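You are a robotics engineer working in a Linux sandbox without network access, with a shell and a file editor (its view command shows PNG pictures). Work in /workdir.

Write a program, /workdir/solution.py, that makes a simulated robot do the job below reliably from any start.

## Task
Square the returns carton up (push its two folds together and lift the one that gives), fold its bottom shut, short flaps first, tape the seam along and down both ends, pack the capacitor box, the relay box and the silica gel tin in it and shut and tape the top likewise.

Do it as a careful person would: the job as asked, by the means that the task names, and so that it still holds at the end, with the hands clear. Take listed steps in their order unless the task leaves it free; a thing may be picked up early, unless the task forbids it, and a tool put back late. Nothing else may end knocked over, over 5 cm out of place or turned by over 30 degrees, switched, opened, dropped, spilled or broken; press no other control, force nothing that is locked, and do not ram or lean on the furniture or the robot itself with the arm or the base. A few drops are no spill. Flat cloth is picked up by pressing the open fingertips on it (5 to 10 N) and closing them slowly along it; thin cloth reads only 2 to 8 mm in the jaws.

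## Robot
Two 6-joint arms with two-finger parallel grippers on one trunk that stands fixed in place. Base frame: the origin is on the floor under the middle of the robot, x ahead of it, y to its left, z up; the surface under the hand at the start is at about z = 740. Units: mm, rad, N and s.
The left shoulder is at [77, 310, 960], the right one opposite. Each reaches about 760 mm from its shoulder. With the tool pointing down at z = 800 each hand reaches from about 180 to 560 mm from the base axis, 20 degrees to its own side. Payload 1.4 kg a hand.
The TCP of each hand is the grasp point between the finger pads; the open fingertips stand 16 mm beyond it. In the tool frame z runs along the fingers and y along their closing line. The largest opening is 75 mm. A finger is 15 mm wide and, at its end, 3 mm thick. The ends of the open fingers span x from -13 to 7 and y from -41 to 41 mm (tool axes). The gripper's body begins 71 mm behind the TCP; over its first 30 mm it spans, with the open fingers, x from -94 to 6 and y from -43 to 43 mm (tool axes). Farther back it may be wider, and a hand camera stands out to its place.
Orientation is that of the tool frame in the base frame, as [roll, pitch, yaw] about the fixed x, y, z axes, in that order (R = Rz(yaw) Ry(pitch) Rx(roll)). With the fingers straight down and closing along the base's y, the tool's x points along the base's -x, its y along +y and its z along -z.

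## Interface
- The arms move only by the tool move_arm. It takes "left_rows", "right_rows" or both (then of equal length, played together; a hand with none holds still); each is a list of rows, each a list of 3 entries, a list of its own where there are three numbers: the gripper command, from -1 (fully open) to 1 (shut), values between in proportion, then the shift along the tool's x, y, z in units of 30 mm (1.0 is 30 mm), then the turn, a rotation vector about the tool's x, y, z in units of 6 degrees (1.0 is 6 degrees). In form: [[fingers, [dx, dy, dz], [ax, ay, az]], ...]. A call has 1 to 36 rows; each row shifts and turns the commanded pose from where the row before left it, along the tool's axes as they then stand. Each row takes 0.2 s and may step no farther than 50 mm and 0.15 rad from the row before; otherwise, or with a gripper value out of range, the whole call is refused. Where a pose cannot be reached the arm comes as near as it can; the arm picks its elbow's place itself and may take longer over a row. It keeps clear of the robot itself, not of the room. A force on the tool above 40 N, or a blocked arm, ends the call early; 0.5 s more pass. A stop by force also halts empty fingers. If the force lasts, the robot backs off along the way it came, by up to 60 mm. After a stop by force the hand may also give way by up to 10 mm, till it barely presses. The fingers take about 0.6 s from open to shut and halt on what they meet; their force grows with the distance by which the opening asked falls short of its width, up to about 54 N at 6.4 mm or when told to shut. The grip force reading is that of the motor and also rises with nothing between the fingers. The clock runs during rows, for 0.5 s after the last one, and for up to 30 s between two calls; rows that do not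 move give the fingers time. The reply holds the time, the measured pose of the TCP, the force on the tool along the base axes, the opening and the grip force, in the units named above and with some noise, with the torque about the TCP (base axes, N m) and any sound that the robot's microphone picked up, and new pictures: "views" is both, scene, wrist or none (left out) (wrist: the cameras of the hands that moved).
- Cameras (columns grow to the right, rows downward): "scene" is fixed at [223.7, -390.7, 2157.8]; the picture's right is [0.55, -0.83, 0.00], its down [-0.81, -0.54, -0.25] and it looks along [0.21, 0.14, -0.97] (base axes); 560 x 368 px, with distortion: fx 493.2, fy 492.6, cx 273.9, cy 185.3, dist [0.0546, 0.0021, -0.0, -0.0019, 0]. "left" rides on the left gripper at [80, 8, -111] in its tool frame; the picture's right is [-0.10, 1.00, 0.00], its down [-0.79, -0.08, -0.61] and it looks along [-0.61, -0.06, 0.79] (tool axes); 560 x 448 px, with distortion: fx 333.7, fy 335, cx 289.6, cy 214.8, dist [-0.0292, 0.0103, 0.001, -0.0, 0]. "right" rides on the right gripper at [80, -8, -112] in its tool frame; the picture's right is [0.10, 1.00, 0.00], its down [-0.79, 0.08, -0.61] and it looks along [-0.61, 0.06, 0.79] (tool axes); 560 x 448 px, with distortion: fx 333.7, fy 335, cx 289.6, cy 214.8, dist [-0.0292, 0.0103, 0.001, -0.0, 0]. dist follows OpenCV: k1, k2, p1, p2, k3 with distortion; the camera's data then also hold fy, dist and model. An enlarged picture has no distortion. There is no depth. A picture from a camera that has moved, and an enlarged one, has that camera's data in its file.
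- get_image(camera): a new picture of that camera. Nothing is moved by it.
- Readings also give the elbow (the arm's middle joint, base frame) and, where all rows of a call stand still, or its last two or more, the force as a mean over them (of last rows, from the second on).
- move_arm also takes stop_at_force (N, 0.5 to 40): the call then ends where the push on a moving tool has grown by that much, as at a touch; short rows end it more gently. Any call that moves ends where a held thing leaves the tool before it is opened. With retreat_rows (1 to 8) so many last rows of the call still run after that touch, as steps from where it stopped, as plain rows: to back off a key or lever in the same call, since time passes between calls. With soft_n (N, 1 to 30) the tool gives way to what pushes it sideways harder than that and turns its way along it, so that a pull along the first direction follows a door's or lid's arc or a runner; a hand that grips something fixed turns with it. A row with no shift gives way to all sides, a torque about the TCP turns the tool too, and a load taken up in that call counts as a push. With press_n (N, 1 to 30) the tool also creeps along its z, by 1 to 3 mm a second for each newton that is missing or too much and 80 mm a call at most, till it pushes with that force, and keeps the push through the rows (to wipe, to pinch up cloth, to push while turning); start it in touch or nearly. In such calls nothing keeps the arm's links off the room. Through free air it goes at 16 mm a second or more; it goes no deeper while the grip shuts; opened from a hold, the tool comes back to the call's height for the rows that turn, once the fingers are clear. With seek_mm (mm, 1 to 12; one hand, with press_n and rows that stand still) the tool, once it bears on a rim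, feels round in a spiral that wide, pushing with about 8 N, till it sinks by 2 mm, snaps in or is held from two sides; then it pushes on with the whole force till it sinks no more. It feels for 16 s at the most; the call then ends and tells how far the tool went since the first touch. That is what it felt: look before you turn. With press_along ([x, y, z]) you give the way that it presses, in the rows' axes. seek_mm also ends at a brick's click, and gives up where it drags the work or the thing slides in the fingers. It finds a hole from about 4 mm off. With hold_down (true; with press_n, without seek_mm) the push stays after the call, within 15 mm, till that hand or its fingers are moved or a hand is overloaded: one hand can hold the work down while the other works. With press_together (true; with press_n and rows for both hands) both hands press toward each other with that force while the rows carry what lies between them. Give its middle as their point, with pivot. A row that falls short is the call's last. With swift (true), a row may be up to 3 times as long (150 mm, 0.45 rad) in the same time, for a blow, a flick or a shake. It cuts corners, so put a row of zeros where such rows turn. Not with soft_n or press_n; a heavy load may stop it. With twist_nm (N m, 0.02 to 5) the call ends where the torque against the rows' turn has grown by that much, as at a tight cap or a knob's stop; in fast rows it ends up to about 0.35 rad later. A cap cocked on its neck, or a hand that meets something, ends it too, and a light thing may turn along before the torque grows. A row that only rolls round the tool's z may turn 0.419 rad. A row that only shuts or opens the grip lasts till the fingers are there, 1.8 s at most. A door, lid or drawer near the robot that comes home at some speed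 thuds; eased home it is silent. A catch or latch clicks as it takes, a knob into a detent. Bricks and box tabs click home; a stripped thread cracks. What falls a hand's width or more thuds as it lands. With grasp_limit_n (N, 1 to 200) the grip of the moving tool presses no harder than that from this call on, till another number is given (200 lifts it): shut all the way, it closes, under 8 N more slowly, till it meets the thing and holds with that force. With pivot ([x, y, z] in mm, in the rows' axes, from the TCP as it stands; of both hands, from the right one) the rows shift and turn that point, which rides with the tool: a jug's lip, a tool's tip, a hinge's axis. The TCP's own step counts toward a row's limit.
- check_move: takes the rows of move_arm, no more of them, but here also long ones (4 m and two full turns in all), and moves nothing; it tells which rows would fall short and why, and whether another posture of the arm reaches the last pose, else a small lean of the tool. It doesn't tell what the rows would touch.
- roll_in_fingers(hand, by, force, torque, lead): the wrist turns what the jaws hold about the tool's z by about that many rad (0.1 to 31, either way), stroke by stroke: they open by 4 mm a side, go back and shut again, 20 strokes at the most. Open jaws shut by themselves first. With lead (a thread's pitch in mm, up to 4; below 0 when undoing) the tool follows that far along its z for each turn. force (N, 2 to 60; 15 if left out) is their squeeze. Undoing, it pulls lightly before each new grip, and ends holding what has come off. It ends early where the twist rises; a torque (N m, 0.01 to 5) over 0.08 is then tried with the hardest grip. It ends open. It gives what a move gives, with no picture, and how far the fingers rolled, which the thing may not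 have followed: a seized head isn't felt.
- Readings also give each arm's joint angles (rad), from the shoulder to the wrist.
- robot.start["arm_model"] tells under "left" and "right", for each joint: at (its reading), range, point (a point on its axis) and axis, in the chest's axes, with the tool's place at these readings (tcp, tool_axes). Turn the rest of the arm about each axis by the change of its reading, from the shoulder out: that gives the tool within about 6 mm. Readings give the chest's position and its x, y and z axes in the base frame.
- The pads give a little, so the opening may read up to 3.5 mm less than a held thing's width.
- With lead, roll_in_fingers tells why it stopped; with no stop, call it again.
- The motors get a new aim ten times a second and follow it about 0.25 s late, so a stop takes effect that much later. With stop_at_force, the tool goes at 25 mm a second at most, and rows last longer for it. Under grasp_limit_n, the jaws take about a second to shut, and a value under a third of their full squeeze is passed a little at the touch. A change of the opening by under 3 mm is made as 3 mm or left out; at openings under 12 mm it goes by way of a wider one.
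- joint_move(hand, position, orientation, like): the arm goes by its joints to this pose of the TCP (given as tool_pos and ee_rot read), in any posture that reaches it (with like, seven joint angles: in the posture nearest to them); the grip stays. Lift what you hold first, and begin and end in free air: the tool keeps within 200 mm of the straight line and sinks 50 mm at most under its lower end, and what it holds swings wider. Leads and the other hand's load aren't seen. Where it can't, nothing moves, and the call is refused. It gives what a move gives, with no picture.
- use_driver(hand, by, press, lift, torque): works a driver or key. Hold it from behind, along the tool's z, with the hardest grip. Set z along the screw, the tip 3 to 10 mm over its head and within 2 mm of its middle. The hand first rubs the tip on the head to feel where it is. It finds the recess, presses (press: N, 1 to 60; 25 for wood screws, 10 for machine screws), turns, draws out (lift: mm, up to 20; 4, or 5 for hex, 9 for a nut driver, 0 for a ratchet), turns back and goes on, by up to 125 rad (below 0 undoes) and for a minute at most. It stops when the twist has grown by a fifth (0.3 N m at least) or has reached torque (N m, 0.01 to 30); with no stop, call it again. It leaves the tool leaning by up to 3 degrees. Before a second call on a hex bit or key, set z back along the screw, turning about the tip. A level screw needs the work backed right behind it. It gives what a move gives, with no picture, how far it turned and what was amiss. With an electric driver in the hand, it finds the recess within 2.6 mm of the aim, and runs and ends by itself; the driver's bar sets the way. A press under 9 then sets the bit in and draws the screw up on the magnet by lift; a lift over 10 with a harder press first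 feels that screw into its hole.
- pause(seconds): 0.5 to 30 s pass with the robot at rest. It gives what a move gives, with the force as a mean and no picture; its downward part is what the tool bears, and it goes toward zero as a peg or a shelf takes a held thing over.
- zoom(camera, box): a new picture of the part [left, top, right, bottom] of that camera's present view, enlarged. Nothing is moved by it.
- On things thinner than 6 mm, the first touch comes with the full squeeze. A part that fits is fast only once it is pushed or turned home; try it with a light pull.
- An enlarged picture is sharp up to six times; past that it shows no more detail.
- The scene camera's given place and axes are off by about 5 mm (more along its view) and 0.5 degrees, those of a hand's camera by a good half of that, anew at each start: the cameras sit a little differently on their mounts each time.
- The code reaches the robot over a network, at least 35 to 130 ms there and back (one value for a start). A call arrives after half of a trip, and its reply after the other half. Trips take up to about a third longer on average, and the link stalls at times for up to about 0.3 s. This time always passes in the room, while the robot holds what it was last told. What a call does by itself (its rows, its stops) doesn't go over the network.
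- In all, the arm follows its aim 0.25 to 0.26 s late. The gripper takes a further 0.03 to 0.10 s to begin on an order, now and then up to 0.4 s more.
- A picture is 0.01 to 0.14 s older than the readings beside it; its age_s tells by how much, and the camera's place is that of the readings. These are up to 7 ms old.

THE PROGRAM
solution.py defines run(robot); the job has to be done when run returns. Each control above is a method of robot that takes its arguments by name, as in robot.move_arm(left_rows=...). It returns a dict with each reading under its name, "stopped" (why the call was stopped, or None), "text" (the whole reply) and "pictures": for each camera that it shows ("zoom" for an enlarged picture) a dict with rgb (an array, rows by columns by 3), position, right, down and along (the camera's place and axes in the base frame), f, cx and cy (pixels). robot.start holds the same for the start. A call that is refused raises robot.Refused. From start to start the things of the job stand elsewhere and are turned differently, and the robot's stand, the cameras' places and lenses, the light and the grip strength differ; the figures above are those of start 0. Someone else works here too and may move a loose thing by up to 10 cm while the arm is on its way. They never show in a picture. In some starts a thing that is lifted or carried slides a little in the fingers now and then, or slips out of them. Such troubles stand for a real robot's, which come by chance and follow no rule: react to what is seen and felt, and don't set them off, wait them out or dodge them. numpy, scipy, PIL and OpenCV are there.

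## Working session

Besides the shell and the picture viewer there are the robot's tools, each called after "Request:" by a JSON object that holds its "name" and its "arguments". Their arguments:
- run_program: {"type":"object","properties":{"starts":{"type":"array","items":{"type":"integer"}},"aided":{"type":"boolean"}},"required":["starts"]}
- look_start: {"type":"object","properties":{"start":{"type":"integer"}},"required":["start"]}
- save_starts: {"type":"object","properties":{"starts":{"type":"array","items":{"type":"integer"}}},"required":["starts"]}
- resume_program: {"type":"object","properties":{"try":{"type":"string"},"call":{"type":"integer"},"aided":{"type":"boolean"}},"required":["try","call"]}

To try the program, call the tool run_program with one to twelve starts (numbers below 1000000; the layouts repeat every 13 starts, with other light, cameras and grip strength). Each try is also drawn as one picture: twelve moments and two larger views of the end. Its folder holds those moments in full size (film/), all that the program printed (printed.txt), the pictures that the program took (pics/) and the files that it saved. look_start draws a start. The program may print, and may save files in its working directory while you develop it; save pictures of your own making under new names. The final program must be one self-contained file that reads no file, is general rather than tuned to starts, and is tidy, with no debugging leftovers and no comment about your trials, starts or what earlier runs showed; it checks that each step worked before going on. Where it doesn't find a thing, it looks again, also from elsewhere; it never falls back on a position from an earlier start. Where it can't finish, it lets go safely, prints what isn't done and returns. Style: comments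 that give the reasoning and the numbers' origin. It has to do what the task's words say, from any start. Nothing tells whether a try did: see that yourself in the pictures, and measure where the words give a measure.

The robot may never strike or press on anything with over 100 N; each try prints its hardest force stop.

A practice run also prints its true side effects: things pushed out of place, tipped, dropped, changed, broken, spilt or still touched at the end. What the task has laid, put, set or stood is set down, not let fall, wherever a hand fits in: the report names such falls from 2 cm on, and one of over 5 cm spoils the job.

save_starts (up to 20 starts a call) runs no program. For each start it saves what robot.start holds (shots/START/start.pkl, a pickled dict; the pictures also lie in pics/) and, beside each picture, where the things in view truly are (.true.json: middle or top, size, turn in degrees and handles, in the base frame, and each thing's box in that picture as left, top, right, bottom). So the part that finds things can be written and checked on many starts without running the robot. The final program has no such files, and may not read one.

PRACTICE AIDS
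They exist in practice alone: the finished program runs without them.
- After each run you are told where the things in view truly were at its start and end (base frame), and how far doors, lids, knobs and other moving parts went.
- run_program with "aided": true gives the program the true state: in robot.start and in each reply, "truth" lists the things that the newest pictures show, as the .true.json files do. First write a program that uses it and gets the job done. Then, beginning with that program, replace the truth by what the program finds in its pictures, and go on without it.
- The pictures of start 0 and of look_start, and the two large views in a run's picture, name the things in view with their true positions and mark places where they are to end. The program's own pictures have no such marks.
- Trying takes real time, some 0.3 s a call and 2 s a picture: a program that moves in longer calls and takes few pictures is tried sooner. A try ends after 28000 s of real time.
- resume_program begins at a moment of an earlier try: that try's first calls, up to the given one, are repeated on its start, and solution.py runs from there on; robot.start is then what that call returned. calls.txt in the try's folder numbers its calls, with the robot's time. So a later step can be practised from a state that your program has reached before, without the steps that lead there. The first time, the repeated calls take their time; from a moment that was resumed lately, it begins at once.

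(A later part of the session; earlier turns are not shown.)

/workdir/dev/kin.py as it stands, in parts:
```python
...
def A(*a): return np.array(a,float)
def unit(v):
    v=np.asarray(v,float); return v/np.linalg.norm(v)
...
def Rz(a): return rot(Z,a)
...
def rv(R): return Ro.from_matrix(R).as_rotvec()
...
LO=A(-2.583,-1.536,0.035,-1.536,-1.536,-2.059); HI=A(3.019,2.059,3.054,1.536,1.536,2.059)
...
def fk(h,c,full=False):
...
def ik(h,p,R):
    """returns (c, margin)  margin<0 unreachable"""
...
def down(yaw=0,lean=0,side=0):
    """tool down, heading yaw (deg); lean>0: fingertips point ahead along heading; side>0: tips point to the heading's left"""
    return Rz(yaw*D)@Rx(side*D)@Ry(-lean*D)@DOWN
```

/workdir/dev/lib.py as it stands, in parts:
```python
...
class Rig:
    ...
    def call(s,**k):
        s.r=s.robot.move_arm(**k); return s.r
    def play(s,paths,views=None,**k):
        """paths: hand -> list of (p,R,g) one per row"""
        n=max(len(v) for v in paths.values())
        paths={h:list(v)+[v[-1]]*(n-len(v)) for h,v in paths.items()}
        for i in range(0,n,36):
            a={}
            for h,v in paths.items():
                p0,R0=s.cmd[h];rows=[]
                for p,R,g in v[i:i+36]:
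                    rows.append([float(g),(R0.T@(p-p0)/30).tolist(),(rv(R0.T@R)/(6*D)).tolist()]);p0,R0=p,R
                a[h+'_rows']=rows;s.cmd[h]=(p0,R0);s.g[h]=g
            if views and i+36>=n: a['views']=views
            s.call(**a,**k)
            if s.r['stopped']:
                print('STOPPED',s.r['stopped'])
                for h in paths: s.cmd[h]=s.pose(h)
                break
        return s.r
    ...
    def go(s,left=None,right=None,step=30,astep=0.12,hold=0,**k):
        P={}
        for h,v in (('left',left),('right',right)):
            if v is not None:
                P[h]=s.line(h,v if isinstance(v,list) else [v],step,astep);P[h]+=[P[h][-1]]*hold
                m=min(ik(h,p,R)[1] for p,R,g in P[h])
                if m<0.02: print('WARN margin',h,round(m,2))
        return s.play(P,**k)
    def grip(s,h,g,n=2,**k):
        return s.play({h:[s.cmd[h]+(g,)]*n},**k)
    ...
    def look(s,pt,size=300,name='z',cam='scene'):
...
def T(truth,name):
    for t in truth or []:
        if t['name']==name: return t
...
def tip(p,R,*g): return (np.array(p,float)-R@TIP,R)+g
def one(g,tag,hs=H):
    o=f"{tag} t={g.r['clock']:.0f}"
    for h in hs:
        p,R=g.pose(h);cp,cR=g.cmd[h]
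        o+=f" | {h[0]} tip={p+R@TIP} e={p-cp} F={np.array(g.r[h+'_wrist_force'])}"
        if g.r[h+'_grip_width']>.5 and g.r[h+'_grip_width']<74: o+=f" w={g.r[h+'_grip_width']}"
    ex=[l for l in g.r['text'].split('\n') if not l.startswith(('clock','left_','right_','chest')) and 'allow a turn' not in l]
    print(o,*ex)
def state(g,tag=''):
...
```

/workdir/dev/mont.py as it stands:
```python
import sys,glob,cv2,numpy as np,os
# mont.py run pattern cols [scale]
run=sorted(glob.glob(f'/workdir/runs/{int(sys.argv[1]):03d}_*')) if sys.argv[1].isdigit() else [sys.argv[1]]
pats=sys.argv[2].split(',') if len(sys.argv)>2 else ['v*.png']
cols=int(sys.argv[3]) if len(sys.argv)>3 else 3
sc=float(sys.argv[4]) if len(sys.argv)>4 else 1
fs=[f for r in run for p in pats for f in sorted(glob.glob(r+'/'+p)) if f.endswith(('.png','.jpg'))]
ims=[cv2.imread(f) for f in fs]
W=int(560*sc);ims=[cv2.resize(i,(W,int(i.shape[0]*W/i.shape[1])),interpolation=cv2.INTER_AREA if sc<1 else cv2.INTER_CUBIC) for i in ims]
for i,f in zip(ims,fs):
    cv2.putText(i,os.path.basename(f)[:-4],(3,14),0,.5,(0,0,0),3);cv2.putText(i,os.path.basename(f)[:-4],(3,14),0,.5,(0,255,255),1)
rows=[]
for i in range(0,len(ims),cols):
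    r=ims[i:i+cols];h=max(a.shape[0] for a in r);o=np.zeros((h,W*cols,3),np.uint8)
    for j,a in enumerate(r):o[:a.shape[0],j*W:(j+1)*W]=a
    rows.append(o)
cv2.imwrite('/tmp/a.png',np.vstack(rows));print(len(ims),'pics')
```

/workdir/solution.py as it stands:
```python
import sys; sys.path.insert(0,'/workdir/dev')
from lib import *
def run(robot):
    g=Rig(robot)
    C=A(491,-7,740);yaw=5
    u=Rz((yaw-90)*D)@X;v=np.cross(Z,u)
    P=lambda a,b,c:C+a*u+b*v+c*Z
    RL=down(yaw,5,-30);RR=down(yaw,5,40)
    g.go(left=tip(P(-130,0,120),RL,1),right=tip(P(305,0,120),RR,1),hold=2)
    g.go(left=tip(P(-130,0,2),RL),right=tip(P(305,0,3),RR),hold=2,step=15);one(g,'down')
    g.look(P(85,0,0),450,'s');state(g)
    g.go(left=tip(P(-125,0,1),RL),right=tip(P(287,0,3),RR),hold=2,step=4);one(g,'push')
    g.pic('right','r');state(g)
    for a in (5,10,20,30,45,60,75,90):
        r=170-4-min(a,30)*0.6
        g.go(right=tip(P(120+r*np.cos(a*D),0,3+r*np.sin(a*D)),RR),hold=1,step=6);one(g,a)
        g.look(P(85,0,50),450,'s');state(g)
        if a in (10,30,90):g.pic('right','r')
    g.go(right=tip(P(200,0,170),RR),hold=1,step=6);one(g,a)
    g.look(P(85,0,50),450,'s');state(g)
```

Request:
{"name": "run_program", "arguments": {"starts": [6], "aided": true}}

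```text
start 6: the program ran to its end; ended at 30 s after 37 calls; force stops 0; side effects: none; picture: runs/005_start6/film.png
truly, at the start (base frame, mm): returns carton middle [491.0, -7.0, 742.0], turned -85.0 degrees; capacitor box middle [599.0, 328.0, 769.0], turned -21.0 degrees; returns carton inside top [446.0, -11.0, 828.0], turned -85.0 degrees; relay box middle [494.0, 263.0, 766.0], turned -79.0 degrees; silica gel tin middle [611.0, 190.0, 769.0], turned -178.0 degrees; returns carton front bottom flap middle [397.0, -15.0, 742.0], turned to 0.0 degrees (shut 90.0, open 0.0); returns carton left bottom flap middle [398.0, 21.0, 749.0], turned to 0.0 degrees (shut 90.0, open 0.0); returns carton back bottom flap middle [412.0, -184.0, 752.0], turned to 0.0 degrees (shut 90.0, open 0.0); returns carton left wall middle [488.0, 28.0, 749.0], turned to 2.0 degrees (shut 90.0, open 0.0); returns carton back wall middle [505.0, -176.0, 752.0], turned to 178.0 degrees (shut 90.0, open 0.0); returns carton left top flap middle [578.0, 36.0, 749.0], turned to 0.0 degrees (shut 90.0, open 0.0); returns carton front top flap middle [584.0, 1.0, 742.0], turned to 0.0 degrees (shut 90.0, open 0.0); returns board middle [492.0, 263.0, 744.0], turned -79.0 degrees; returns carton back top flap middle [599.0, -168.0, 752.0], turned to 0.0 degrees (shut 90.0, open 0.0)
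truly, at the end (base frame, mm): returns carton middle [491.0, 4.0, 742.0], turned -85.0 degrees; capacitor box middle [599.0, 328.0, 769.0], turned -21.0 degrees; returns carton inside top [446.0, 1.0, 828.0], turned -85.0 degrees; relay box middle [494.0, 263.0, 766.0], turned -79.0 degrees; silica gel tin middle [611.0, 190.0, 769.0], turned -178.0 degrees; returns board middle [492.0, 263.0, 744.0], turned -79.0 degrees; returns carton left wall middle [488.0, 39.0, 749.0], turned to 2.0 degrees (shut 90.0, open 0.0); returns carton left bottom flap middle [398.0, 32.0, 749.0], turned to 0.0 degrees (shut 90.0, open 0.0); returns carton back wall middle [505.0, -165.0, 752.0], turned to 178.0 degrees (shut 90.0, open 0.0); returns carton front bottom flap middle [397.0, -4.0, 742.0], turned to 0.0 degrees (shut 90.0, open 0.0); returns carton left top flap middle [578.0, 47.0, 749.0], turned to 0.0 degrees (shut 90.0, open 0.0); returns carton back bottom flap middle [412.0, -173.0, 751.0], turned to 0.1 degrees (shut 90.0, open 0.0); returns carton right top flap middle [598.0, -192.0, 745.0], turned to 0.0 degrees (shut 90.0, open 0.0); returns carton back top flap middle [599.0, -157.0, 751.0], turned to 0.1 degrees (shut 90.0, open 0.0); returns carton front top flap middle [584.0, 12.0, 742.0], turned to 0.0 degrees (shut 90.0, open 0.0); red tape gun middle [496.0, -468.0, 769.0], turned -12.0 degrees
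truly, parts that move: returns carton front bottom flap turns from 90 (shut) to 0 (open) degrees: 0 at the start, 0 to 0 on the way, 0 at the end; returns carton left bottom flap turns from 90 (shut) to 0 (open) degrees: 0 at the start, 0 to 0 on the way, 0 at the end; returns carton back bottom flap turns from 90 (shut) to 0 (open) degrees: 0 at the start, 0 to 0.1 on the way, 0.1 at the end; returns carton left wall turns from 90 (shut) to 0 (open) degrees: 2 at the start, 2 to 2 on the way, 2 at the end; returns carton back wall turns from 90 (shut) to 0 (open) degrees: 178 at the start, 178 to 178 on the way, 178 at the end; returns carton left top flap turns from 90 (shut) to 0 (open) degrees: 0 at the start, 0 to 0 on the way, 0 at the end; returns carton front top flap turns from 90 (shut) to 0 (open) degrees: 0 at the start, 0 to 0 on the way, 0 at the end; returns carton back top flap turns from 90 (shut) to 0 (open) degrees: 0 at the start, 0 to 0.1 on the way, 0.1 at the end
 FBF=0 LBF=0 LTF=0 LW=2 RBF=-0 RW=2
5 t=10 | l tip=[446.8 173.7 752.6] e=[-33.1  55.2  12.1] F=[0.1 0.6 0.1] | r tip=[ 511.  -286.6  756.2] e=[-4.6  1.9 -0.8] F=[ 3.3 -0.9 -0.5]
   STATE  gun=[496.0, -468.0, 769.0] yaw=-12.0 tilt=0 C=[491.0, 4.0, 742.0] yaw=-85.0 tilt=0 KBF=0 KTF=0 BW=178 FBF=0 LBF=0 LTF=0 LW=2 RBF=0 RW=2
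10 t=12 | l tip=[446.8 173.7 752.5] e=[-33.1  55.2  12. ] F=[0.  1.5 0.8] | r tip=[ 510.6 -281.8  769.5] e=[-4.6  1.9 -1.1] F=[-0.5 -1.  -0.6]
   STATE  gun=[496.0, -468.0, 769.0] yaw=-12.0 tilt=0 C=[491.0, 4.0, 742.0] yaw=-85.0 tilt=0 KBF=0 KTF=0 BW=178 FBF=0 LBF=0 LTF=0 LW=2 RBF=0 RW=2
20 t=14 | l tip=[446.7 173.7 752.5] e=[-33.2  55.2  12. ] F=[-0.2  0.1  0.4] | r tip=[ 509.3 -268.5  795.3] e=[-4.8  2.4 -0.2] F=[ 2.2  0.3 -0.5]
   STATE  gun=[496.0, -468.0, 769.0] yaw=-12.0 tilt=0 C=[491.0, 4.0, 742.0] yaw=-85.0 tilt=0 KBF=0 KTF=0 BW=178 FBF=0 LBF=0 LTF=0 LW=2 RBF=0 RW=2
30 t=16 | l tip=[446.7 173.6 752.4] e=[-33.2  55.1  11.9] F=[-0.7  0.8  0.6] | r tip=[ 506.4 -251.5  815.2] e=[-6.2  2.9 -1.6] F=[-0.1 -0.7 -0.3]
   STATE  gun=[496.0, -468.0, 769.0] yaw=-12.0 tilt=0 C=[491.0, 4.0, 742.0] yaw=-85.0 tilt=0 KBF=0 KTF=0 BW=178 FBF=0 LBF=0 LTF=0 LW=2 RBF=0 RW=2
45 t=18 | l tip=[446.7 173.6 752.4] e=[-33.2  55.1  11.9] F=[-0.2  0.6  1.2] | r tip=[ 505.5 -227.5  845.9] e=[-5.1  3.5 -1.6] F=[-0.5 -0.5 -0.5]
   STATE  C=[491.0, 4.0, 742.0] yaw=-85.0 tilt=0 KBF=0 KTF=0 BW=178 FBF=0 LBF=0 LTF=0 LW=2 RBF=0 RTF=0 RW=2
60 t=21 | l tip=[446.6 173.6 752.4] e=[-33.3  55.1  11.9] F=[-1.2 -0.5  1.2] | r tip=[ 502.8 -197.   869.6] e=[-5.1  3.5 -1.4] F=[ 3.7 -0.8  0.6]
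   STATE  C=[491.0, 4.0, 742.0] yaw=-85.0 tilt=0 KBF=0 KTF=0 BW=178 FBF=0 LBF=0 LTF=0 LW=2 RBF=0 RTF=0 RW=2
75 t=23 | l tip=[446.6 173.6 752.3] e=[-33.3  55.1  11.8] F=[-0.4  0.6  1. ] | r tip=[ 500.  -160.5  884.6] e=[-4.8  4.3 -1.3] F=[ 0.1 -0.5 -0.3]
   STATE  C=[491.0, 4.0, 742.0] yaw=-85.0 tilt=0 KBF=0 KTF=0 BW=178 FBF=0 LBF=0 LTF=0 LW=2 RBF=0 RTF=0 RW=2
90 t=25 | l tip=[446.6 173.6 752.3] e=[-33.3  55.1  11.8] F=[-0.2  0.3 -0.4] | r tip=[ 496.9 -120.3  889.8] e=[-4.6  6.4 -1.1] F=[ 1.5  0.6 -0.2]
   STATE  C=[491.0, 4.0, 742.0] yaw=-85.0 tilt=0 KBF=0 KTF=0 BW=178 FBF=0 LBF=0 LTF=0 LW=2 RBF=0 RTF=0 RW=2
90 t=29 | l tip=[446.6 173.6 752.3] e=[-33.3  55.1  11.8] F=[-0.8  0.9  0.1] | r tip=[ 504.3 -201.2  909.5] e=[-4.2  5.3 -0.3] F=[-3.9  0.9  0.2]
   STATE  gun=[496.0, -468.0, 769.0] yaw=-12.0 tilt=0 C=[491.0, 4.0, 742.0] yaw=-85.0 tilt=0 KBF=0 KTF=0 BW=178 FBF=0 FTF=0 LBF=0 LTF=0 LW=2
```

```bash
cd /workdir; head -8 runs/005_start6/printed.txt; python3 dev/mont.py 5 'v0[1-5]*.png' 3
```

```text
WARN margin right -0.11
WARN margin right -0.02
down t=6 | l tip=[446.2 178.2 754.1] e=[-33.2  54.8  12.7] F=[ 0.1 -0.7  0.7] | r tip=[ 513.  -306.8  744. ] e=[-4.6  4.3  1.2] F=[-3.5  0.5  1.2]
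   STATE  gun=[496.0, -468.0, 769.0] yaw=-12.0 tilt=0 C=[491.0, -7.0, 742.0] yaw=-85.0 tilt=0 KBF=0 KTF=0 BW=178 FBF=0 FTF=0 LBF=0 LTF=0 LW=2
push t=8 | l tip=[446.8 173.7 752.6] e=[-33.1  55.2  12.1] F=[-0.6 -0.3  0.8] | r tip=[ 510.7 -291.2  741.3] e=[-5.3  1.9 -1.5] F=[-1.4 -0.6  0.1]
   STATE  gun=[496.0, -468.0, 769.0] yaw=-12.0 tilt=0 C=[491.0, -1.0, 742.0] yaw=-85.0 tilt=0 KBF=0 KTF=0 BW=178 FBF=0 LBF=0 LTF=0 LW=2 RBF=-0 RW=2
5 t=10 | l tip=[446.8 173.7 752.6] e=[-33.1  55.2  12.1] F=[0.1 0.6 0.1] | r tip=[ 511.  -286.6  756.2] e=[-4.6  1.9 -0.8] F=[ 3.3 -0.9 -0.5]
   STATE  gun=[496.0, -468.0, 769.0] yaw=-12.0 tilt=0 C=[491.0, 4.0, 742.0] yaw=-85.0 tilt=0 KBF=0 KTF=0 BW=178 FBF=0 LBF=0 LTF=0 LW=2 RBF=0 RW=2
5 pics
```

View /tmp/a.png

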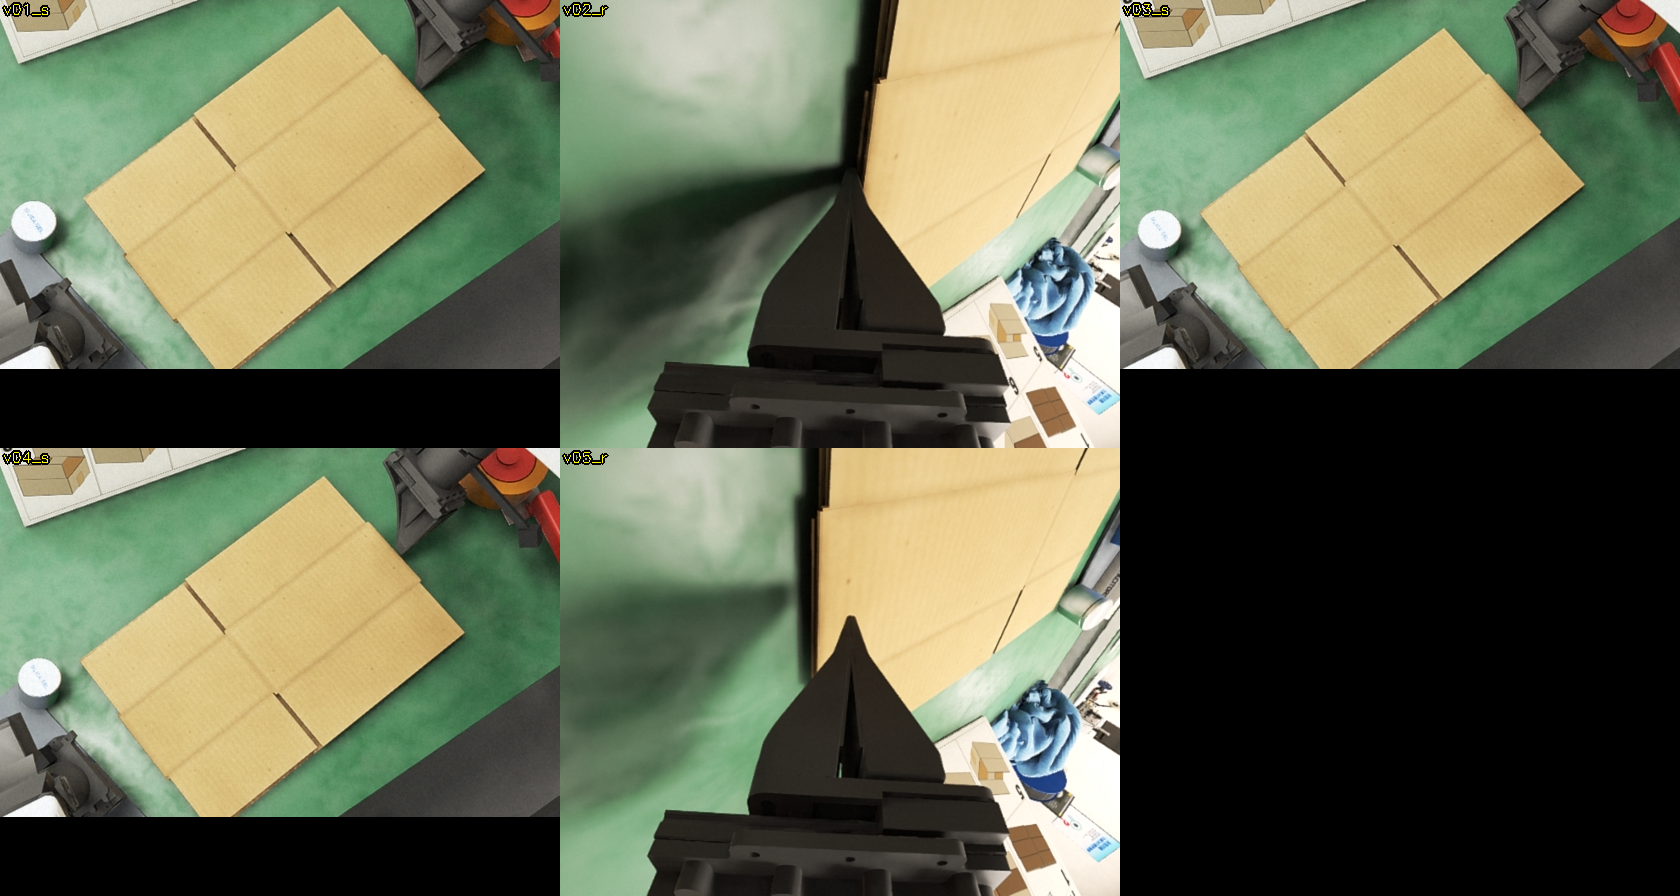

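```bash
cd /workdir; python3 - <<'E'
s=open('dev/lib.py').read()
s=s.replace("""            if s.r['stopped']:
                print('STOPPED',s.r['stopped'])
""","""            if s.r['stopped'] or 'out of reach' in s.r['text']:
                print('STOPPED',[l for l in s.r['text'].split('\\n') if not l.startswith(('clock','left_','right_','chest')) and 'allow a turn' not in l])
""")
s=s.replace("""    def grip(s,""","""    def jline(s,h,pts,step=40,astep=0.13):
        out=[];p0,R0=s.cmd[h];g=s.g[h]
        for w in pts:
            p,R=np.array(w[0],float),w[1]
            if len(w)>2:g=w[2]
            c0=ik(h,p0,R0)[0];c1,m=ik(h,p,R)
            if m<0.02: print('WARN target margin',h,round(m,2),p,c1/D)
            c1=np.clip(c1,LO+.01,HI-.01)
            for n in range(1,200):
                ps=[(p0,R0)]+[fk(h,c0+(c1-c0)*i/n) for i in range(1,n+1)]
                if all(np.linalg.norm(a[0]-b[0])<step and np.linalg.norm(rv(a[1].T@b[1]))<astep for a,b in zip(ps,ps[1:])):break
            out+=[(a,b,g) for a,b in ps[1:]];p0,R0=ps[-1]
        return out
    def jgo(s,left=None,right=None,step=40,astep=0.13,hold=1,**k):
        P={}
        for h,v in (('left',left),('right',right)):
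            if v is not None:
                P[h]=s.jline(h,v if isinstance(v,list) else [v],step,astep);P[h]+=[P[h][-1]]*hold
        return s.play(P,**k)
    def grip(s,""")
s=s.replace("if m<0.02: print('WARN margin',h,round(m,2))","if m<0.02: print('WARN margin',h,round(m,2),min([ik(h,p,R) for p,R,g in P[h]],key=lambda a:a[1])[0]/D)")
open('dev/lib.py','w').write(s)
s=open('solution.py').read()
s=s.replace("RR=down(yaw,5,40)","RR=down(yaw,15,40)").replace("g.go(left=tip(P(-130,0,120)","g.jgo(left=tip(P(-130,0,120)")
open('solution.py','w').write(s)
E
```

```text
(no output)
```

Request:
{"name": "run_program", "arguments": {"starts": [6], "aided": true}}

```text
start 6: the program ran to its end; ended at 30 s after 37 calls; force stops 0; side effects: w carton right is still touched; w carton left is still touched; picture: runs/006_start6/film.png
truly, at the start (base frame, mm): returns carton middle [491.0, -7.0, 742.0], turned -85.0 degrees; capacitor box middle [599.0, 328.0, 769.0], turned -21.0 degrees; returns carton inside top [446.0, -11.0, 828.0], turned -85.0 degrees; relay box middle [494.0, 263.0, 766.0], turned -79.0 degrees; silica gel tin middle [611.0, 190.0, 769.0], turned -178.0 degrees; returns carton front bottom flap middle [397.0, -15.0, 742.0], turned to 0.0 degrees (shut 90.0, open 0.0); returns carton left bottom flap middle [398.0, 21.0, 749.0], turned to 0.0 degrees (shut 90.0, open 0.0); returns carton back bottom flap middle [412.0, -184.0, 752.0], turned to 0.0 degrees (shut 90.0, open 0.0); returns carton left wall middle [488.0, 28.0, 749.0], turned to 2.0 degrees (shut 90.0, open 0.0); returns carton back wall middle [505.0, -176.0, 752.0], turned to 178.0 degrees (shut 90.0, open 0.0); returns carton left top flap middle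 [578.0, 36.0, 749.0], turned to 0.0 degrees (shut 90.0, open 0.0); returns carton front top flap middle [584.0, 1.0, 742.0], turned to 0.0 degrees (shut 90.0, open 0.0); returns board middle [492.0, 263.0, 744.0], turned -79.0 degrees; returns carton back top flap middle [599.0, -168.0, 752.0], turned to 0.0 degrees (shut 90.0, open 0.0)
truly, at the end (base frame, mm): returns carton middle [491.0, 6.0, 771.0], turned -85.0 degrees; capacitor box middle [599.0, 328.0, 769.0], turned -21.0 degrees; returns carton inside top [445.0, 22.0, 855.0], turned -85.0 degrees; relay box middle [494.0, 263.0, 766.0], turned -79.0 degrees; silica gel tin middle [611.0, 190.0, 769.0], turned -178.0 degrees; returns carton right wall middle [507.0, -164.0, 867.0], turned to 37.6 degrees (shut 90.0, open 0.0); returns carton left wall middle [485.0, 71.0, 811.0], turned to 37.6 degrees (shut 90.0, open 0.0); returns carton right bottom flap middle [417.0, -172.0, 867.0], turned to -0.0 degrees (shut 90.0, open 0.0); returns carton left bottom flap middle [396.0, 63.0, 811.0], turned to 0.0 degrees (shut 90.0, open 0.0); returns carton back wall middle [501.0, -98.0, 908.0], turned to 142.4 degrees (shut 90.0, open 0.0); returns carton right top flap middle [596.0, -156.0, 867.0], turned to -0.1 degrees (shut 90.0, open 0.0); returns carton left top flap middle [575.0, 79.0, 811.0], turned to 0.0 degrees (shut 90.0, open 0.0); returns board middle [492.0, 263.0, 744.0], turned -79.0 degrees; returns carton back bottom flap middle [407.0, -107.0, 908.0], turned to 0.0 degrees (shut 90.0, open 0.0); returns carton front bottom flap middle [398.0, -3.0, 771.0], turned to 0.5 degrees (shut 90.0, open 0.0); returns carton back top flap middle [594.0, -90.0, 908.0], turned to 0.0 degrees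 (shut 90.0, open 0.0)
truly, parts that move: returns carton front bottom flap turns from 90 (shut) to 0 (open) degrees: 0 at the start, 0 to 0.5 on the way, 0.5 at the end; returns carton left bottom flap turns from 90 (shut) to 0 (open) degrees: 0 at the start, 0 to 0 on the way, 0 at the end; returns carton back bottom flap turns from 90 (shut) to 0 (open) degrees: 0 at the start, 0 to 0 on the way, 0 at the end; returns carton left wall turns from 90 (shut) to 0 (open) degrees: 2 at the start, 2 to 61.6 on the way, 37.6 at the end; returns carton back wall turns from 90 (shut) to 0 (open) degrees: 178 at the start, 118.4 to 178 on the way, 142.4 at the end; returns carton left top flap turns from 90 (shut) to 0 (open) degrees: 0 at the start, 0 to 0 on the way, 0 at the end; returns carton front top flap turns from 90 (shut) to 0 (open) degrees: 0 at the start, 0 to 0.3 on the way, 0.3 at the end; returns carton back top flap turns from 90 (shut) to 0 (open) degrees: 0 at the start, 0 to 0 on the way, 0 at the end
.6 -296.   742.2] e=[-0.4 -3.  -0.7] F=[ 1.9 -5.1  1.1]
   STATE  gun=[496.0, -468.0, 769.0] yaw=-12.0 tilt=0 C=[491.0, -6.0, 742.0] yaw=-85.0 tilt=0 KBF=0 KTF=0 BW=178 FBF=0 LBF=0 LTF=0 LW=2 RBF=-0 RW=2
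5 t=10 | l tip=[479.9 118.6 742.1] e=[-0.3  1.   1.1] F=[-2.1  1.8  0.3] | r tip=[ 515.9 -290.9  755.2] e=[ 0.3 -2.5 -2. ] F=[ 2.3 -2.1  0. ]
   STATE  C=[491.0, -1.0, 745.0] yaw=-85.0 tilt=2 KBF=0 KTF=0 BW=178 FBF=0 FTF=0 LBF=0 LTF=0 LW=2 RBF=-0 RW=2
10 t=12 | l tip=[480.  118.8 741.9] e=[-0.2  1.2  0.9] F=[-2.6  0.5  0.6] | r tip=[ 517.2 -289.2  767.6] e=[ 1.9 -5.5 -3. ] F=[ 2.  -3.4 -1.2]
   STATE  C=[491.0, -1.0, 749.0] yaw=-85.0 tilt=3 KBF=0 KTF=0 BW=178 FBF=0 FTF=0 LBF=0 LTF=0 LW=2 RBF=-0 RW=2
20 t=14 | l tip=[480.1 118.9 741.8] e=[-0.1  1.3  0.8] F=[-1.8  1.6  2.1] | r tip=[ 519.9 -284.5  789.5] e=[  5.5 -13.2  -5.8] F=[ 0.1 -6.3 -0.4]
   STATE  C=[492.0, 1.0, 755.0] yaw=-84.0 tilt=6 KBF=0 KTF=0 BW=178 FBF=0 FTF=0 LBF=0 LTF=0 LW=2 RBF=-0 RW=2
30 t=16 | l tip=[479.9 120.1 742. ] e=[-0.3  2.4  1. ] F=[-1.9  2.4  4.4] | r tip=[ 522.6 -278.8  806. ] e=[  9.4 -23.3 -10.3] F=[  2.8 -11.1   0.5]
   STATE  C=[493.0, 3.0, 759.0] yaw=-84.0 tilt=8 KBF=0 KTF=0 BW=178 FBF=0 FTF=0 LBF=0 LTF=0 LW=2 RBF=-0 RW=2
45 t=18 | l tip=[479.7 121.6 741.6] e=[-0.5  3.9  0.7] F=[-0.1  4.1  3.3] | r tip=[ 529.  -268.8  833.6] e=[ 17.3 -35.9 -13.1] F=[  2.1 -15.2   2.6]
   STATE  C=[495.0, 6.0, 767.0] yaw=-83.0 tilt=12 KBF=0 KTF=0 BW=178 FBF=0 FTF=0 LBF=0 LTF=0 LW=2 RBF=-0 RW=2
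60 t=21 | l tip=[479.5 122.2 741.8] e=[-0.6  4.4  0.9] F=[-0.4  5.1  4.1] | r tip=[ 511.3 -208.3  866.5] e=[ 3.2 -7.6 -4.4] F=[ 1.8 -3.5  0. ]
   STATE  C=[492.0, 3.0, 742.0] yaw=-84.0 tilt=0 KBF=0 KTF=0 BW=125 FBF=0 LBF=0 LTF=0 LW=55 RBF=-0 RTF=-0 RW=55
75 t=23 | l tip=[479.6 122.2 741.8] e=[-0.6  4.4  0.9] F=[-0.2  5.2  4.6] | r tip=[ 505.3 -169.7  884.1] e=[ 0.4 -4.8 -1.7] F=[ 2.1 -2.   0.5]
   STATE  C=[491.0, 3.0, 754.0] yaw=-85.0 tilt=5 KBF=0 KTF=0 BW=119 FBF=0 LBF=0 LTF=0 LW=61 RBF=-0 RTF=-0 RW=61
90 t=26 | l tip=[479.6 122.3 741.8] e=[-0.6  4.5  0.9] F=[-1.2  4.3  4.2] | r tip=[ 502.8 -132.7  888.8] e=[ 1.2 -5.8 -1.9] F=[ 1.3 -3.6  0.9]
   STATE  C=[492.0, 5.0, 772.0] yaw=-85.0 tilt=14 KBF=0 KTF=0 BW=118 FBF=0 LBF=0 LTF=0 LW=62 RBF=-0 RTF=-0 RW=62
90 t=30 | l tip=[479.6 122.2 741.9] e=[-0.6  4.4  1. ] F=[0.4 4.2 3.6] | r tip=[ 507.6 -207.7  910.3] e=[-0.8 -1.3  0.4] F=[-2.9  0.2 -1.7]
   STATE  C=[491.0, 6.0, 771.0] yaw=-85.0 tilt=14 KBF=0 KTF=0 BW=142 FBF=0 LBF=0 LTF=0 LW=38 RBF=-0 RTF=-0 RW=38
```

```bash
cd /workdir; python3 dev/mont.py 6 'v*.png' 4 0.75
```

```text
14 pics
```

View /tmp/a.png

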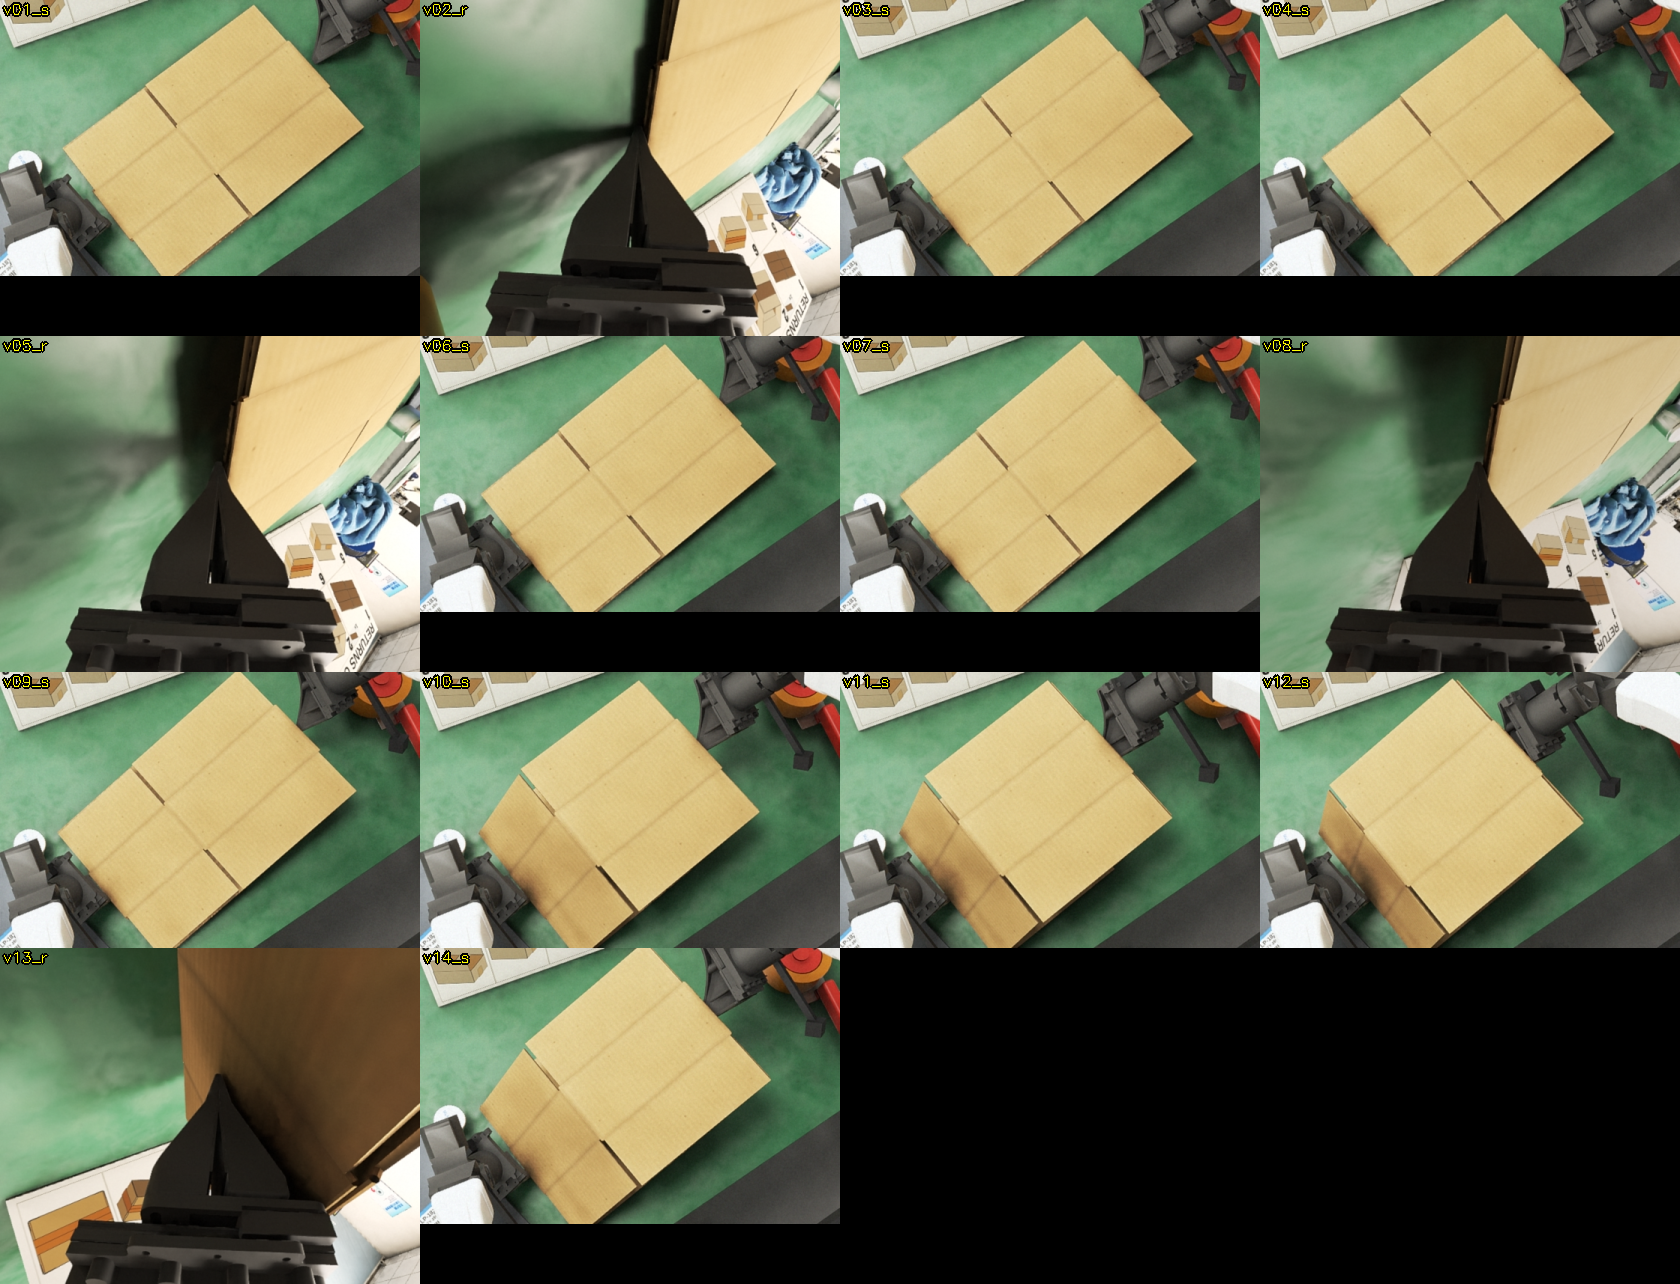

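```bash
cd /workdir; python3 - <<'E'
s=open('dev/lib.py').read()
s=s.replace("""        s.r=s.robot.move_arm(**k); return s.r""","""        s.r=s.robot.move_arm(**k)
        if not s.r['stopped'] and 'out of reach' not in s.r['text']:
            pickle.dump((dict(s.cmd),{k:v for k,v in s.r.items() if k not in('pictures','truth')}),open('log.pkl','ab'))
        return s.r""")
open('dev/lib.py','w').write(s)
E
cat > solution.py <<'E'
import sys; sys.path.insert(0,'/workdir/dev')
from lib import *
def run(robot):
    g=Rig(robot)
    C=A(491,-7,740);yaw=5
    u=Rz((yaw-90)*D)@X;v=np.cross(Z,u)
    P=lambda a,b,c:C+a*u+b*v+c*Z
    RL=down(yaw,5,-45);RR=down(yaw,15,10)
    g.jgo(left=tip(P(-130,0,120),RL,1),right=tip(P(305,0,120),RR,1),hold=2)
    g.go(left=tip(P(-130,0,2),RL),right=tip(P(305,0,2),RR),hold=2,step=15);one(g,'down')
    g.go(left=tip(P(-121,0,0),RL),right=tip(P(275,0,2),RR),hold=2,step=4);one(g,'push')
    def at(a,over):
        c=A(120+170*np.cos(a*D),170*np.sin(a*D));d=unit(c-A(-120,0));c=c+d*2-A(over*d[0],over*d[1]*.3)
        return tip(P(c[0],0,c[1]),RR)
    for a,o in ((5,20),(10,28),(12,35),(14,42),(20,35),(30,25),(45,15),(60,10),(75,10),(90,10)):
        g.go(right=at(a,o),hold=1,step=6);one(g,a);state(g)
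    g.look(P(85,0,50),450,'s')
    for top in (90,100,110,120):
        g.go(right=[at(a,10) for a in range(70,top+1,10)],hold=3,step=8);one(g,top);state(g,'bent')
        g.look(P(85,0,50),450,'s')
        g.go(right=[at(a,5) for a in range(top,45,-10)],hold=1,step=8);one(g,top);state(g,'free')
        robot.pause(seconds=5);state(g,'5 s later')
E
```

```text
(no output)
```

Request:
{"name": "run_program", "arguments": {"starts": [6], "aided": true}}

```text
start 6: the program ran to its end; ended at 95 s after 52 calls; force stops 0; side effects: w relay box is still touched; picture: runs/007_start6/film.png
truly, at the start (base frame, mm): returns carton middle [491.0, -7.0, 742.0], turned -85.0 degrees; capacitor box middle [599.0, 328.0, 769.0], turned -21.0 degrees; returns carton inside top [446.0, -11.0, 828.0], turned -85.0 degrees; relay box middle [494.0, 263.0, 766.0], turned -79.0 degrees; silica gel tin middle [611.0, 190.0, 769.0], turned -178.0 degrees; returns carton front bottom flap middle [397.0, -15.0, 742.0], turned to 0.0 degrees (shut 90.0, open 0.0); returns carton left bottom flap middle [398.0, 21.0, 749.0], turned to 0.0 degrees (shut 90.0, open 0.0); returns carton back bottom flap middle [412.0, -184.0, 752.0], turned to 0.0 degrees (shut 90.0, open 0.0); returns carton left wall middle [488.0, 28.0, 749.0], turned to 2.0 degrees (shut 90.0, open 0.0); returns carton back wall middle [505.0, -176.0, 752.0], turned to 178.0 degrees (shut 90.0, open 0.0); returns carton left top flap middle [578.0, 36.0, 749.0], turned to 0.0 degrees (shut 90.0, open 0.0); returns carton front top flap middle [584.0, 1.0, 742.0], turned to 0.0 degrees (shut 90.0, open 0.0); returns board middle [492.0, 263.0, 744.0], turned -79.0 degrees; returns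 carton back top flap middle [599.0, -168.0, 752.0], turned to 0.0 degrees (shut 90.0, open 0.0)
truly, at the end (base frame, mm): returns carton middle [490.0, -1.0, 742.0], turned -86.0 degrees; capacitor box middle [599.0, 328.0, 769.0], turned -21.0 degrees; returns carton inside top [446.0, -5.0, 829.0], turned -86.0 degrees; relay box middle [495.0, 265.0, 766.0], turned -78.0 degrees; silica gel tin middle [612.0, 190.0, 769.0], turned -178.0 degrees; returns carton left wall middle [488.0, 34.0, 749.0], turned to 2.0 degrees (shut 90.0, open 0.0); returns carton left bottom flap middle [398.0, 27.0, 748.0], turned to 0.3 degrees (shut 90.0, open 0.0); returns board middle [493.0, 263.0, 744.0], turned -79.0 degrees; returns carton left top flap middle [577.0, 40.0, 748.0], turned to 0.3 degrees (shut 90.0, open 0.0); returns carton back wall middle [503.0, -171.0, 752.0], turned to 178.0 degrees (shut 90.0, open 0.0); returns carton front bottom flap middle [397.0, -8.0, 742.0], turned to -0.0 degrees (shut 90.0, open 0.0); returns carton front top flap middle [584.0, 6.0, 742.0], turned to -0.0 degrees (shut 90.0, open 0.0); returns carton back bottom flap middle [409.0, -178.0, 751.0], turned to 0.4 degrees (shut 90.0, open 0.0); returns carton back top flap middle [596.0, -164.0, 751.0], turned to 0.4 degrees (shut 90.0, open 0.0); red tape gun middle [496.0, -468.0, 769.0], turned -12.0 degrees; leaflet middle [861.0, -127.0, 873.0], turned -102.0 degrees
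truly, parts that move: returns carton front bottom flap turns from 90 (shut) to 0 (open) degrees: 0 at the start, 0 to 0 on the way, -0 at the end; returns carton left bottom flap turns from 90 (shut) to 0 (open) degrees: 0 at the start, 0 to 0.4 on the way, 0.3 at the end; returns carton back bottom flap turns from 90 (shut) to 0 (open) degrees: 0 at the start, 0 to 0.4 on the way, 0.4 at the end; returns carton left wall turns from 90 (shut) to 0 (open) degrees: 2 at the start, 2 to 2.1 on the way, 2 at the end; returns carton back wall turns from 90 (shut) to 0 (open) degrees: 178 at the start, 178 to 178 on the way, 178 at the end; returns carton left top flap turns from 90 (shut) to 0 (open) degrees: 0 at the start, 0 to 0.4 on the way, 0.3 at the end; returns carton front top flap turns from 90 (shut) to 0 (open) degrees: 0 at the start, 0 to 0 on the way, -0 at the end; returns carton back top flap turns from 90 (shut) to 0 (open) degrees: 0 at the start, 0 to 0.4 on the way, 0.4 at the end
769.0] yaw=-12.0 tilt=0 C=[490.0, -1.0, 742.0] yaw=-86.0 tilt=0 KBF=0 KTF=0 BW=178 FBF=-0 FTF=-0 LBF=0 LTF=0 LW=2
   STATE 5 s later gun=[496.0, -468.0, 769.0] yaw=-12.0 tilt=0 C=[490.0, -1.0, 742.0] yaw=-86.0 tilt=0 KBF=0 KTF=0 BW=178 FBF=-0 FTF=-0 LBF=0 LTF=0 LW=2
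100 t=47 | l tip=[479.  120.3 742.2] e=[-1.4  6.6  2.4] F=[ 0.3 -0.8  0.9] | r tip=[501.8 -81.7 912. ] e=[3.3 8.5 4.9] F=[-0.7 -0.2  0.8] stops so far: 1
   STATE bent gun=[496.0, -468.0, 769.0] yaw=-12.0 tilt=0 C=[490.0, -1.0, 742.0] yaw=-86.0 tilt=0 KBF=0 KTF=0 BW=178 FBF=-0 FTF=-0 LBF=0 LTF=0 LW=2
100 t=52 | l tip=[479.  120.2 742.2] e=[-1.4  6.5  2.4] F=[0.  0.9 1.2] | r tip=[ 513.4 -222.1  868.4] e=[ 2.6  9.9 -2.3] F=[0.6 0.3 0.5] stops so far: 1
   STATE free gun=[496.0, -468.0, 769.0] yaw=-12.0 tilt=0 C=[490.0, -1.0, 742.0] yaw=-86.0 tilt=0 KBF=0 KTF=0 BW=178 FBF=-0 FTF=-0 LBF=0 LTF=0 LW=2
   STATE 5 s later gun=[496.0, -468.0, 769.0] yaw=-12.0 tilt=0 C=[490.0, -1.0, 742.0] yaw=-86.0 tilt=0 KBF=0 KTF=0 BW=178 FBF=-0 FTF=-0 LBF=0 LTF=0 LW=2
110 t=64 | l tip=[479.  120.2 742.2] e=[-1.4  6.5  2.4] F=[-1.   0.3  0.8] | r tip=[499.6 -53.5 905.4] e=[3.6 8.4 6.1] F=[-2.7 -0.8 -0.4] stops so far: 1
   STATE bent gun=[496.0, -468.0, 769.0] yaw=-12.0 tilt=0 C=[490.0, -1.0, 742.0] yaw=-86.0 tilt=0 KBF=0 KTF=0 BW=178 FBF=-0 FTF=-0 LBF=0 LTF=0 LW=2
110 t=70 | l tip=[479.  120.1 742.2] e=[-1.4  6.4  2.4] F=[-0.7  0.3  1. ] | r tip=[ 512.7 -221.1  867.6] e=[ 1.9 10.9 -3.1] F=[0.6 0.1 1.5] stops so far: 1
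   STATE free gun=[496.0, -468.0, 769.0] yaw=-12.0 tilt=0 C=[490.0, -1.0, 742.0] yaw=-86.0 tilt=0 KBF=0 KTF=0 BW=178 FBF=-0 FTF=-0 LBF=0 LTF=0 LW=2
   STATE 5 s later gun=[496.0, -468.0, 769.0] yaw=-12.0 tilt=0 C=[490.0, -1.0, 742.0] yaw=-86.0 tilt=0 KBF=0 KTF=0 BW=178 FBF=-0 FTF=-0 LBF=0 LTF=0 LW=2
120 t=82 | l tip=[479.  120.1 742.2] e=[-1.4  6.4  2.4] F=[ 0.  -0.1  1.7] | r tip=[497.  -27.3 894.8] e=[3.3 8.  8. ] F=[-1.4  0.   0.6] stops so far: 1
   STATE bent C=[490.0, -1.0, 742.0] yaw=-86.0 tilt=0 KBF=0 KTF=0 BW=178 FBF=-0 FTF=-0 LBF=0 LTF=0 LW=2
120 t=89 | l tip=[479.1 120.  742.2] e=[-1.3  6.3  2.4] F=[ 0.5 -0.9  0.7] | r tip=[ 514.7 -222.6  868.2] e=[ 3.9  9.4 -2.5] F=[0.5 1.3 0.8] stops so far: 1
   STATE free gun=[496.0, -468.0, 769.0] yaw=-12.0 tilt=0 C=[490.0, -1.0, 742.0] yaw=-86.0 tilt=0 KBF=0 KTF=0 BW=178 FBF=-0 FTF=-0 LBF=0 LTF=0 LW=2
   STATE 5 s later gun=[496.0, -468.0, 769.0] yaw=-12.0 tilt=0 C=[490.0, -1.0, 742.0] yaw=-86.0 tilt=0 KBF=0 KTF=0 BW=178 FBF=-0 FTF=-0 LBF=0 LTF=0 LW=2
```

```bash
cd /workdir; head -16 runs/007_start6/printed.txt | cut -c1-300; python3 dev/mont.py 7 'v01*.png,film/0[01]*' 3
```

```text
down t=6 | l tip=[480.  122.8 744.8] e=[0.3 0.3 2.7] F=[-2.4 -0.2  4.5] | r tip=[ 517.1 -310.5  743.7] e=[-0.5  0.4  1.7] F=[-0.1 -1.5  5.6]
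push t=9 | l tip=[480.1 113.6 744.2] e=[-0.3  0.2  4.1] F=[-0.9  0.4  6.1] | r tip=[ 517.3 -304.6  744. ] e=[  2.1 -22.2   2.1] F=[ 1.5 -7.2  7.2]
5 t=10 | l tip=[479.8 115.1 743.6] e=[-0.6  1.6  3.6] F=[-1.6  4.6  8.7] | r tip=[ 515.7 -291.7  752.2] e=[  0.9 -13.5  -2.3] F=[ 1.3 -4.2 -1.1]
   STATE  gun=[496.0, -468.0, 769.0] yaw=-12.0 tilt=0 C=[491.0, -4.0, 744.0] yaw=-85.0 tilt=1 KBF=0 KTF=0 BW=178 FBF=0 FTF=0 LBF=0 LTF=0 LW=2
10 t=12 | l tip=[479.9 116.1 743.2] e=[-0.5  2.5  3.2] F=[-2.4  4.8  8.6] | r tip=[ 517.2 -288.4  766.2] e=[  3.2 -19.7  -2.7] F=[ 0.  -6.2 -1.7]
   STATE  gun=[496.0, -468.0, 769.0] yaw=-12.0 tilt=0 C=[491.0, -2.0, 748.0] yaw=-85.0 tilt=3 KBF=0 KTF=0 BW=178 FBF=0 FTF=0 LBF=0 LTF=0 LW=2
12 t=13 | l tip=[479.8 117.  743. ] e=[-0.6  3.4  3. ] F=[-0.7  7.1 10.6] | r tip=[ 517.5 -286.   772.9] e=[  4.1 -25.   -1.6] F=[ 1.1 -7.8  0. ]
   STATE  gun=[496.0, -468.0, 769.0] yaw=-12.0 tilt=0 C=[491.0, -1.0, 749.0] yaw=-85.0 tilt=4 KBF=0 KTF=0 BW=178 FBF=0 FTF=0 LBF=0 LTF=0 LW=2
14 t=14 | l tip=[479.5 117.6 743. ] e=[-0.9  4.   3. ] F=[-1.5  7.2 10.5] | r tip=[ 517.6 -283.7  777.4] e=[  4.9 -30.4  -2.5] F=[  1.8 -11.1   0.1]
   STATE  gun=[496.0, -468.0, 769.0] yaw=-12.0 tilt=0 C=[491.0, -1.0, 751.0] yaw=-85.0 tilt=4 KBF=0 KTF=0 BW=178 FBF=0 FTF=0 LBF=0 LTF=0 LW=2
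20 t=16 | l tip=[479.5 117.6 742.9] e=[-0.9  4.   3. ] F=[-1.   6.6  8.6] | r tip=[ 517.2 -283.2  794.4] e=[  4.4 -28.2  -2.4] F=[ 2.9 -8.3  0.2]
   STATE  gun=[496.0, -468.0, 769.0] yaw=-12.0 tilt=0 C=[491.0, 0.0, 756.0] yaw=-85.0 tilt=7 KBF=0 KTF=0 BW=178 FBF=0 FTF=0 LBF=0 LTF=0 LW=2
30 t=18 | l tip=[479.6 117.7 742.8] e=[-0.8  4.1  2.9] F=[-0.6  7.2  8.8] | r tip=[ 517.  -278.8  821.4] e=[  4.4 -26.2  -2.3] F=[ 3.  -7.2  0.2]
   STATE  gun=[496.0, -468.0, 769.0] yaw=-12.0 tilt=0 C=[491.0, 1.0, 764.0] yaw=-85.0 tilt=11 KBF=0 KTF=0 BW=178 FBF=0 FTF=0 LBF=0 LTF=0 LW=2
45 t=20 | l tip=[479.6 118.  742.6] e=[-0.8  4.4  2.7] F=[-2.   7.5  9.8] | r tip=[ 516.3 -268.3  857.6] e=[  5.  -32.1  -1.7] F=[  1.5 -11.2   1.2]
   STATE  gun=[496.0, -468.0, 769.0] yaw=-12.0 tilt=0 C=[491.0, 4.0, 774.0] yaw=-85.0 tilt=16 KBF=0 KTF=0 BW=178 FBF=0 FTF=0 LBF=0 LTF=0 LW=2
3 pics
```

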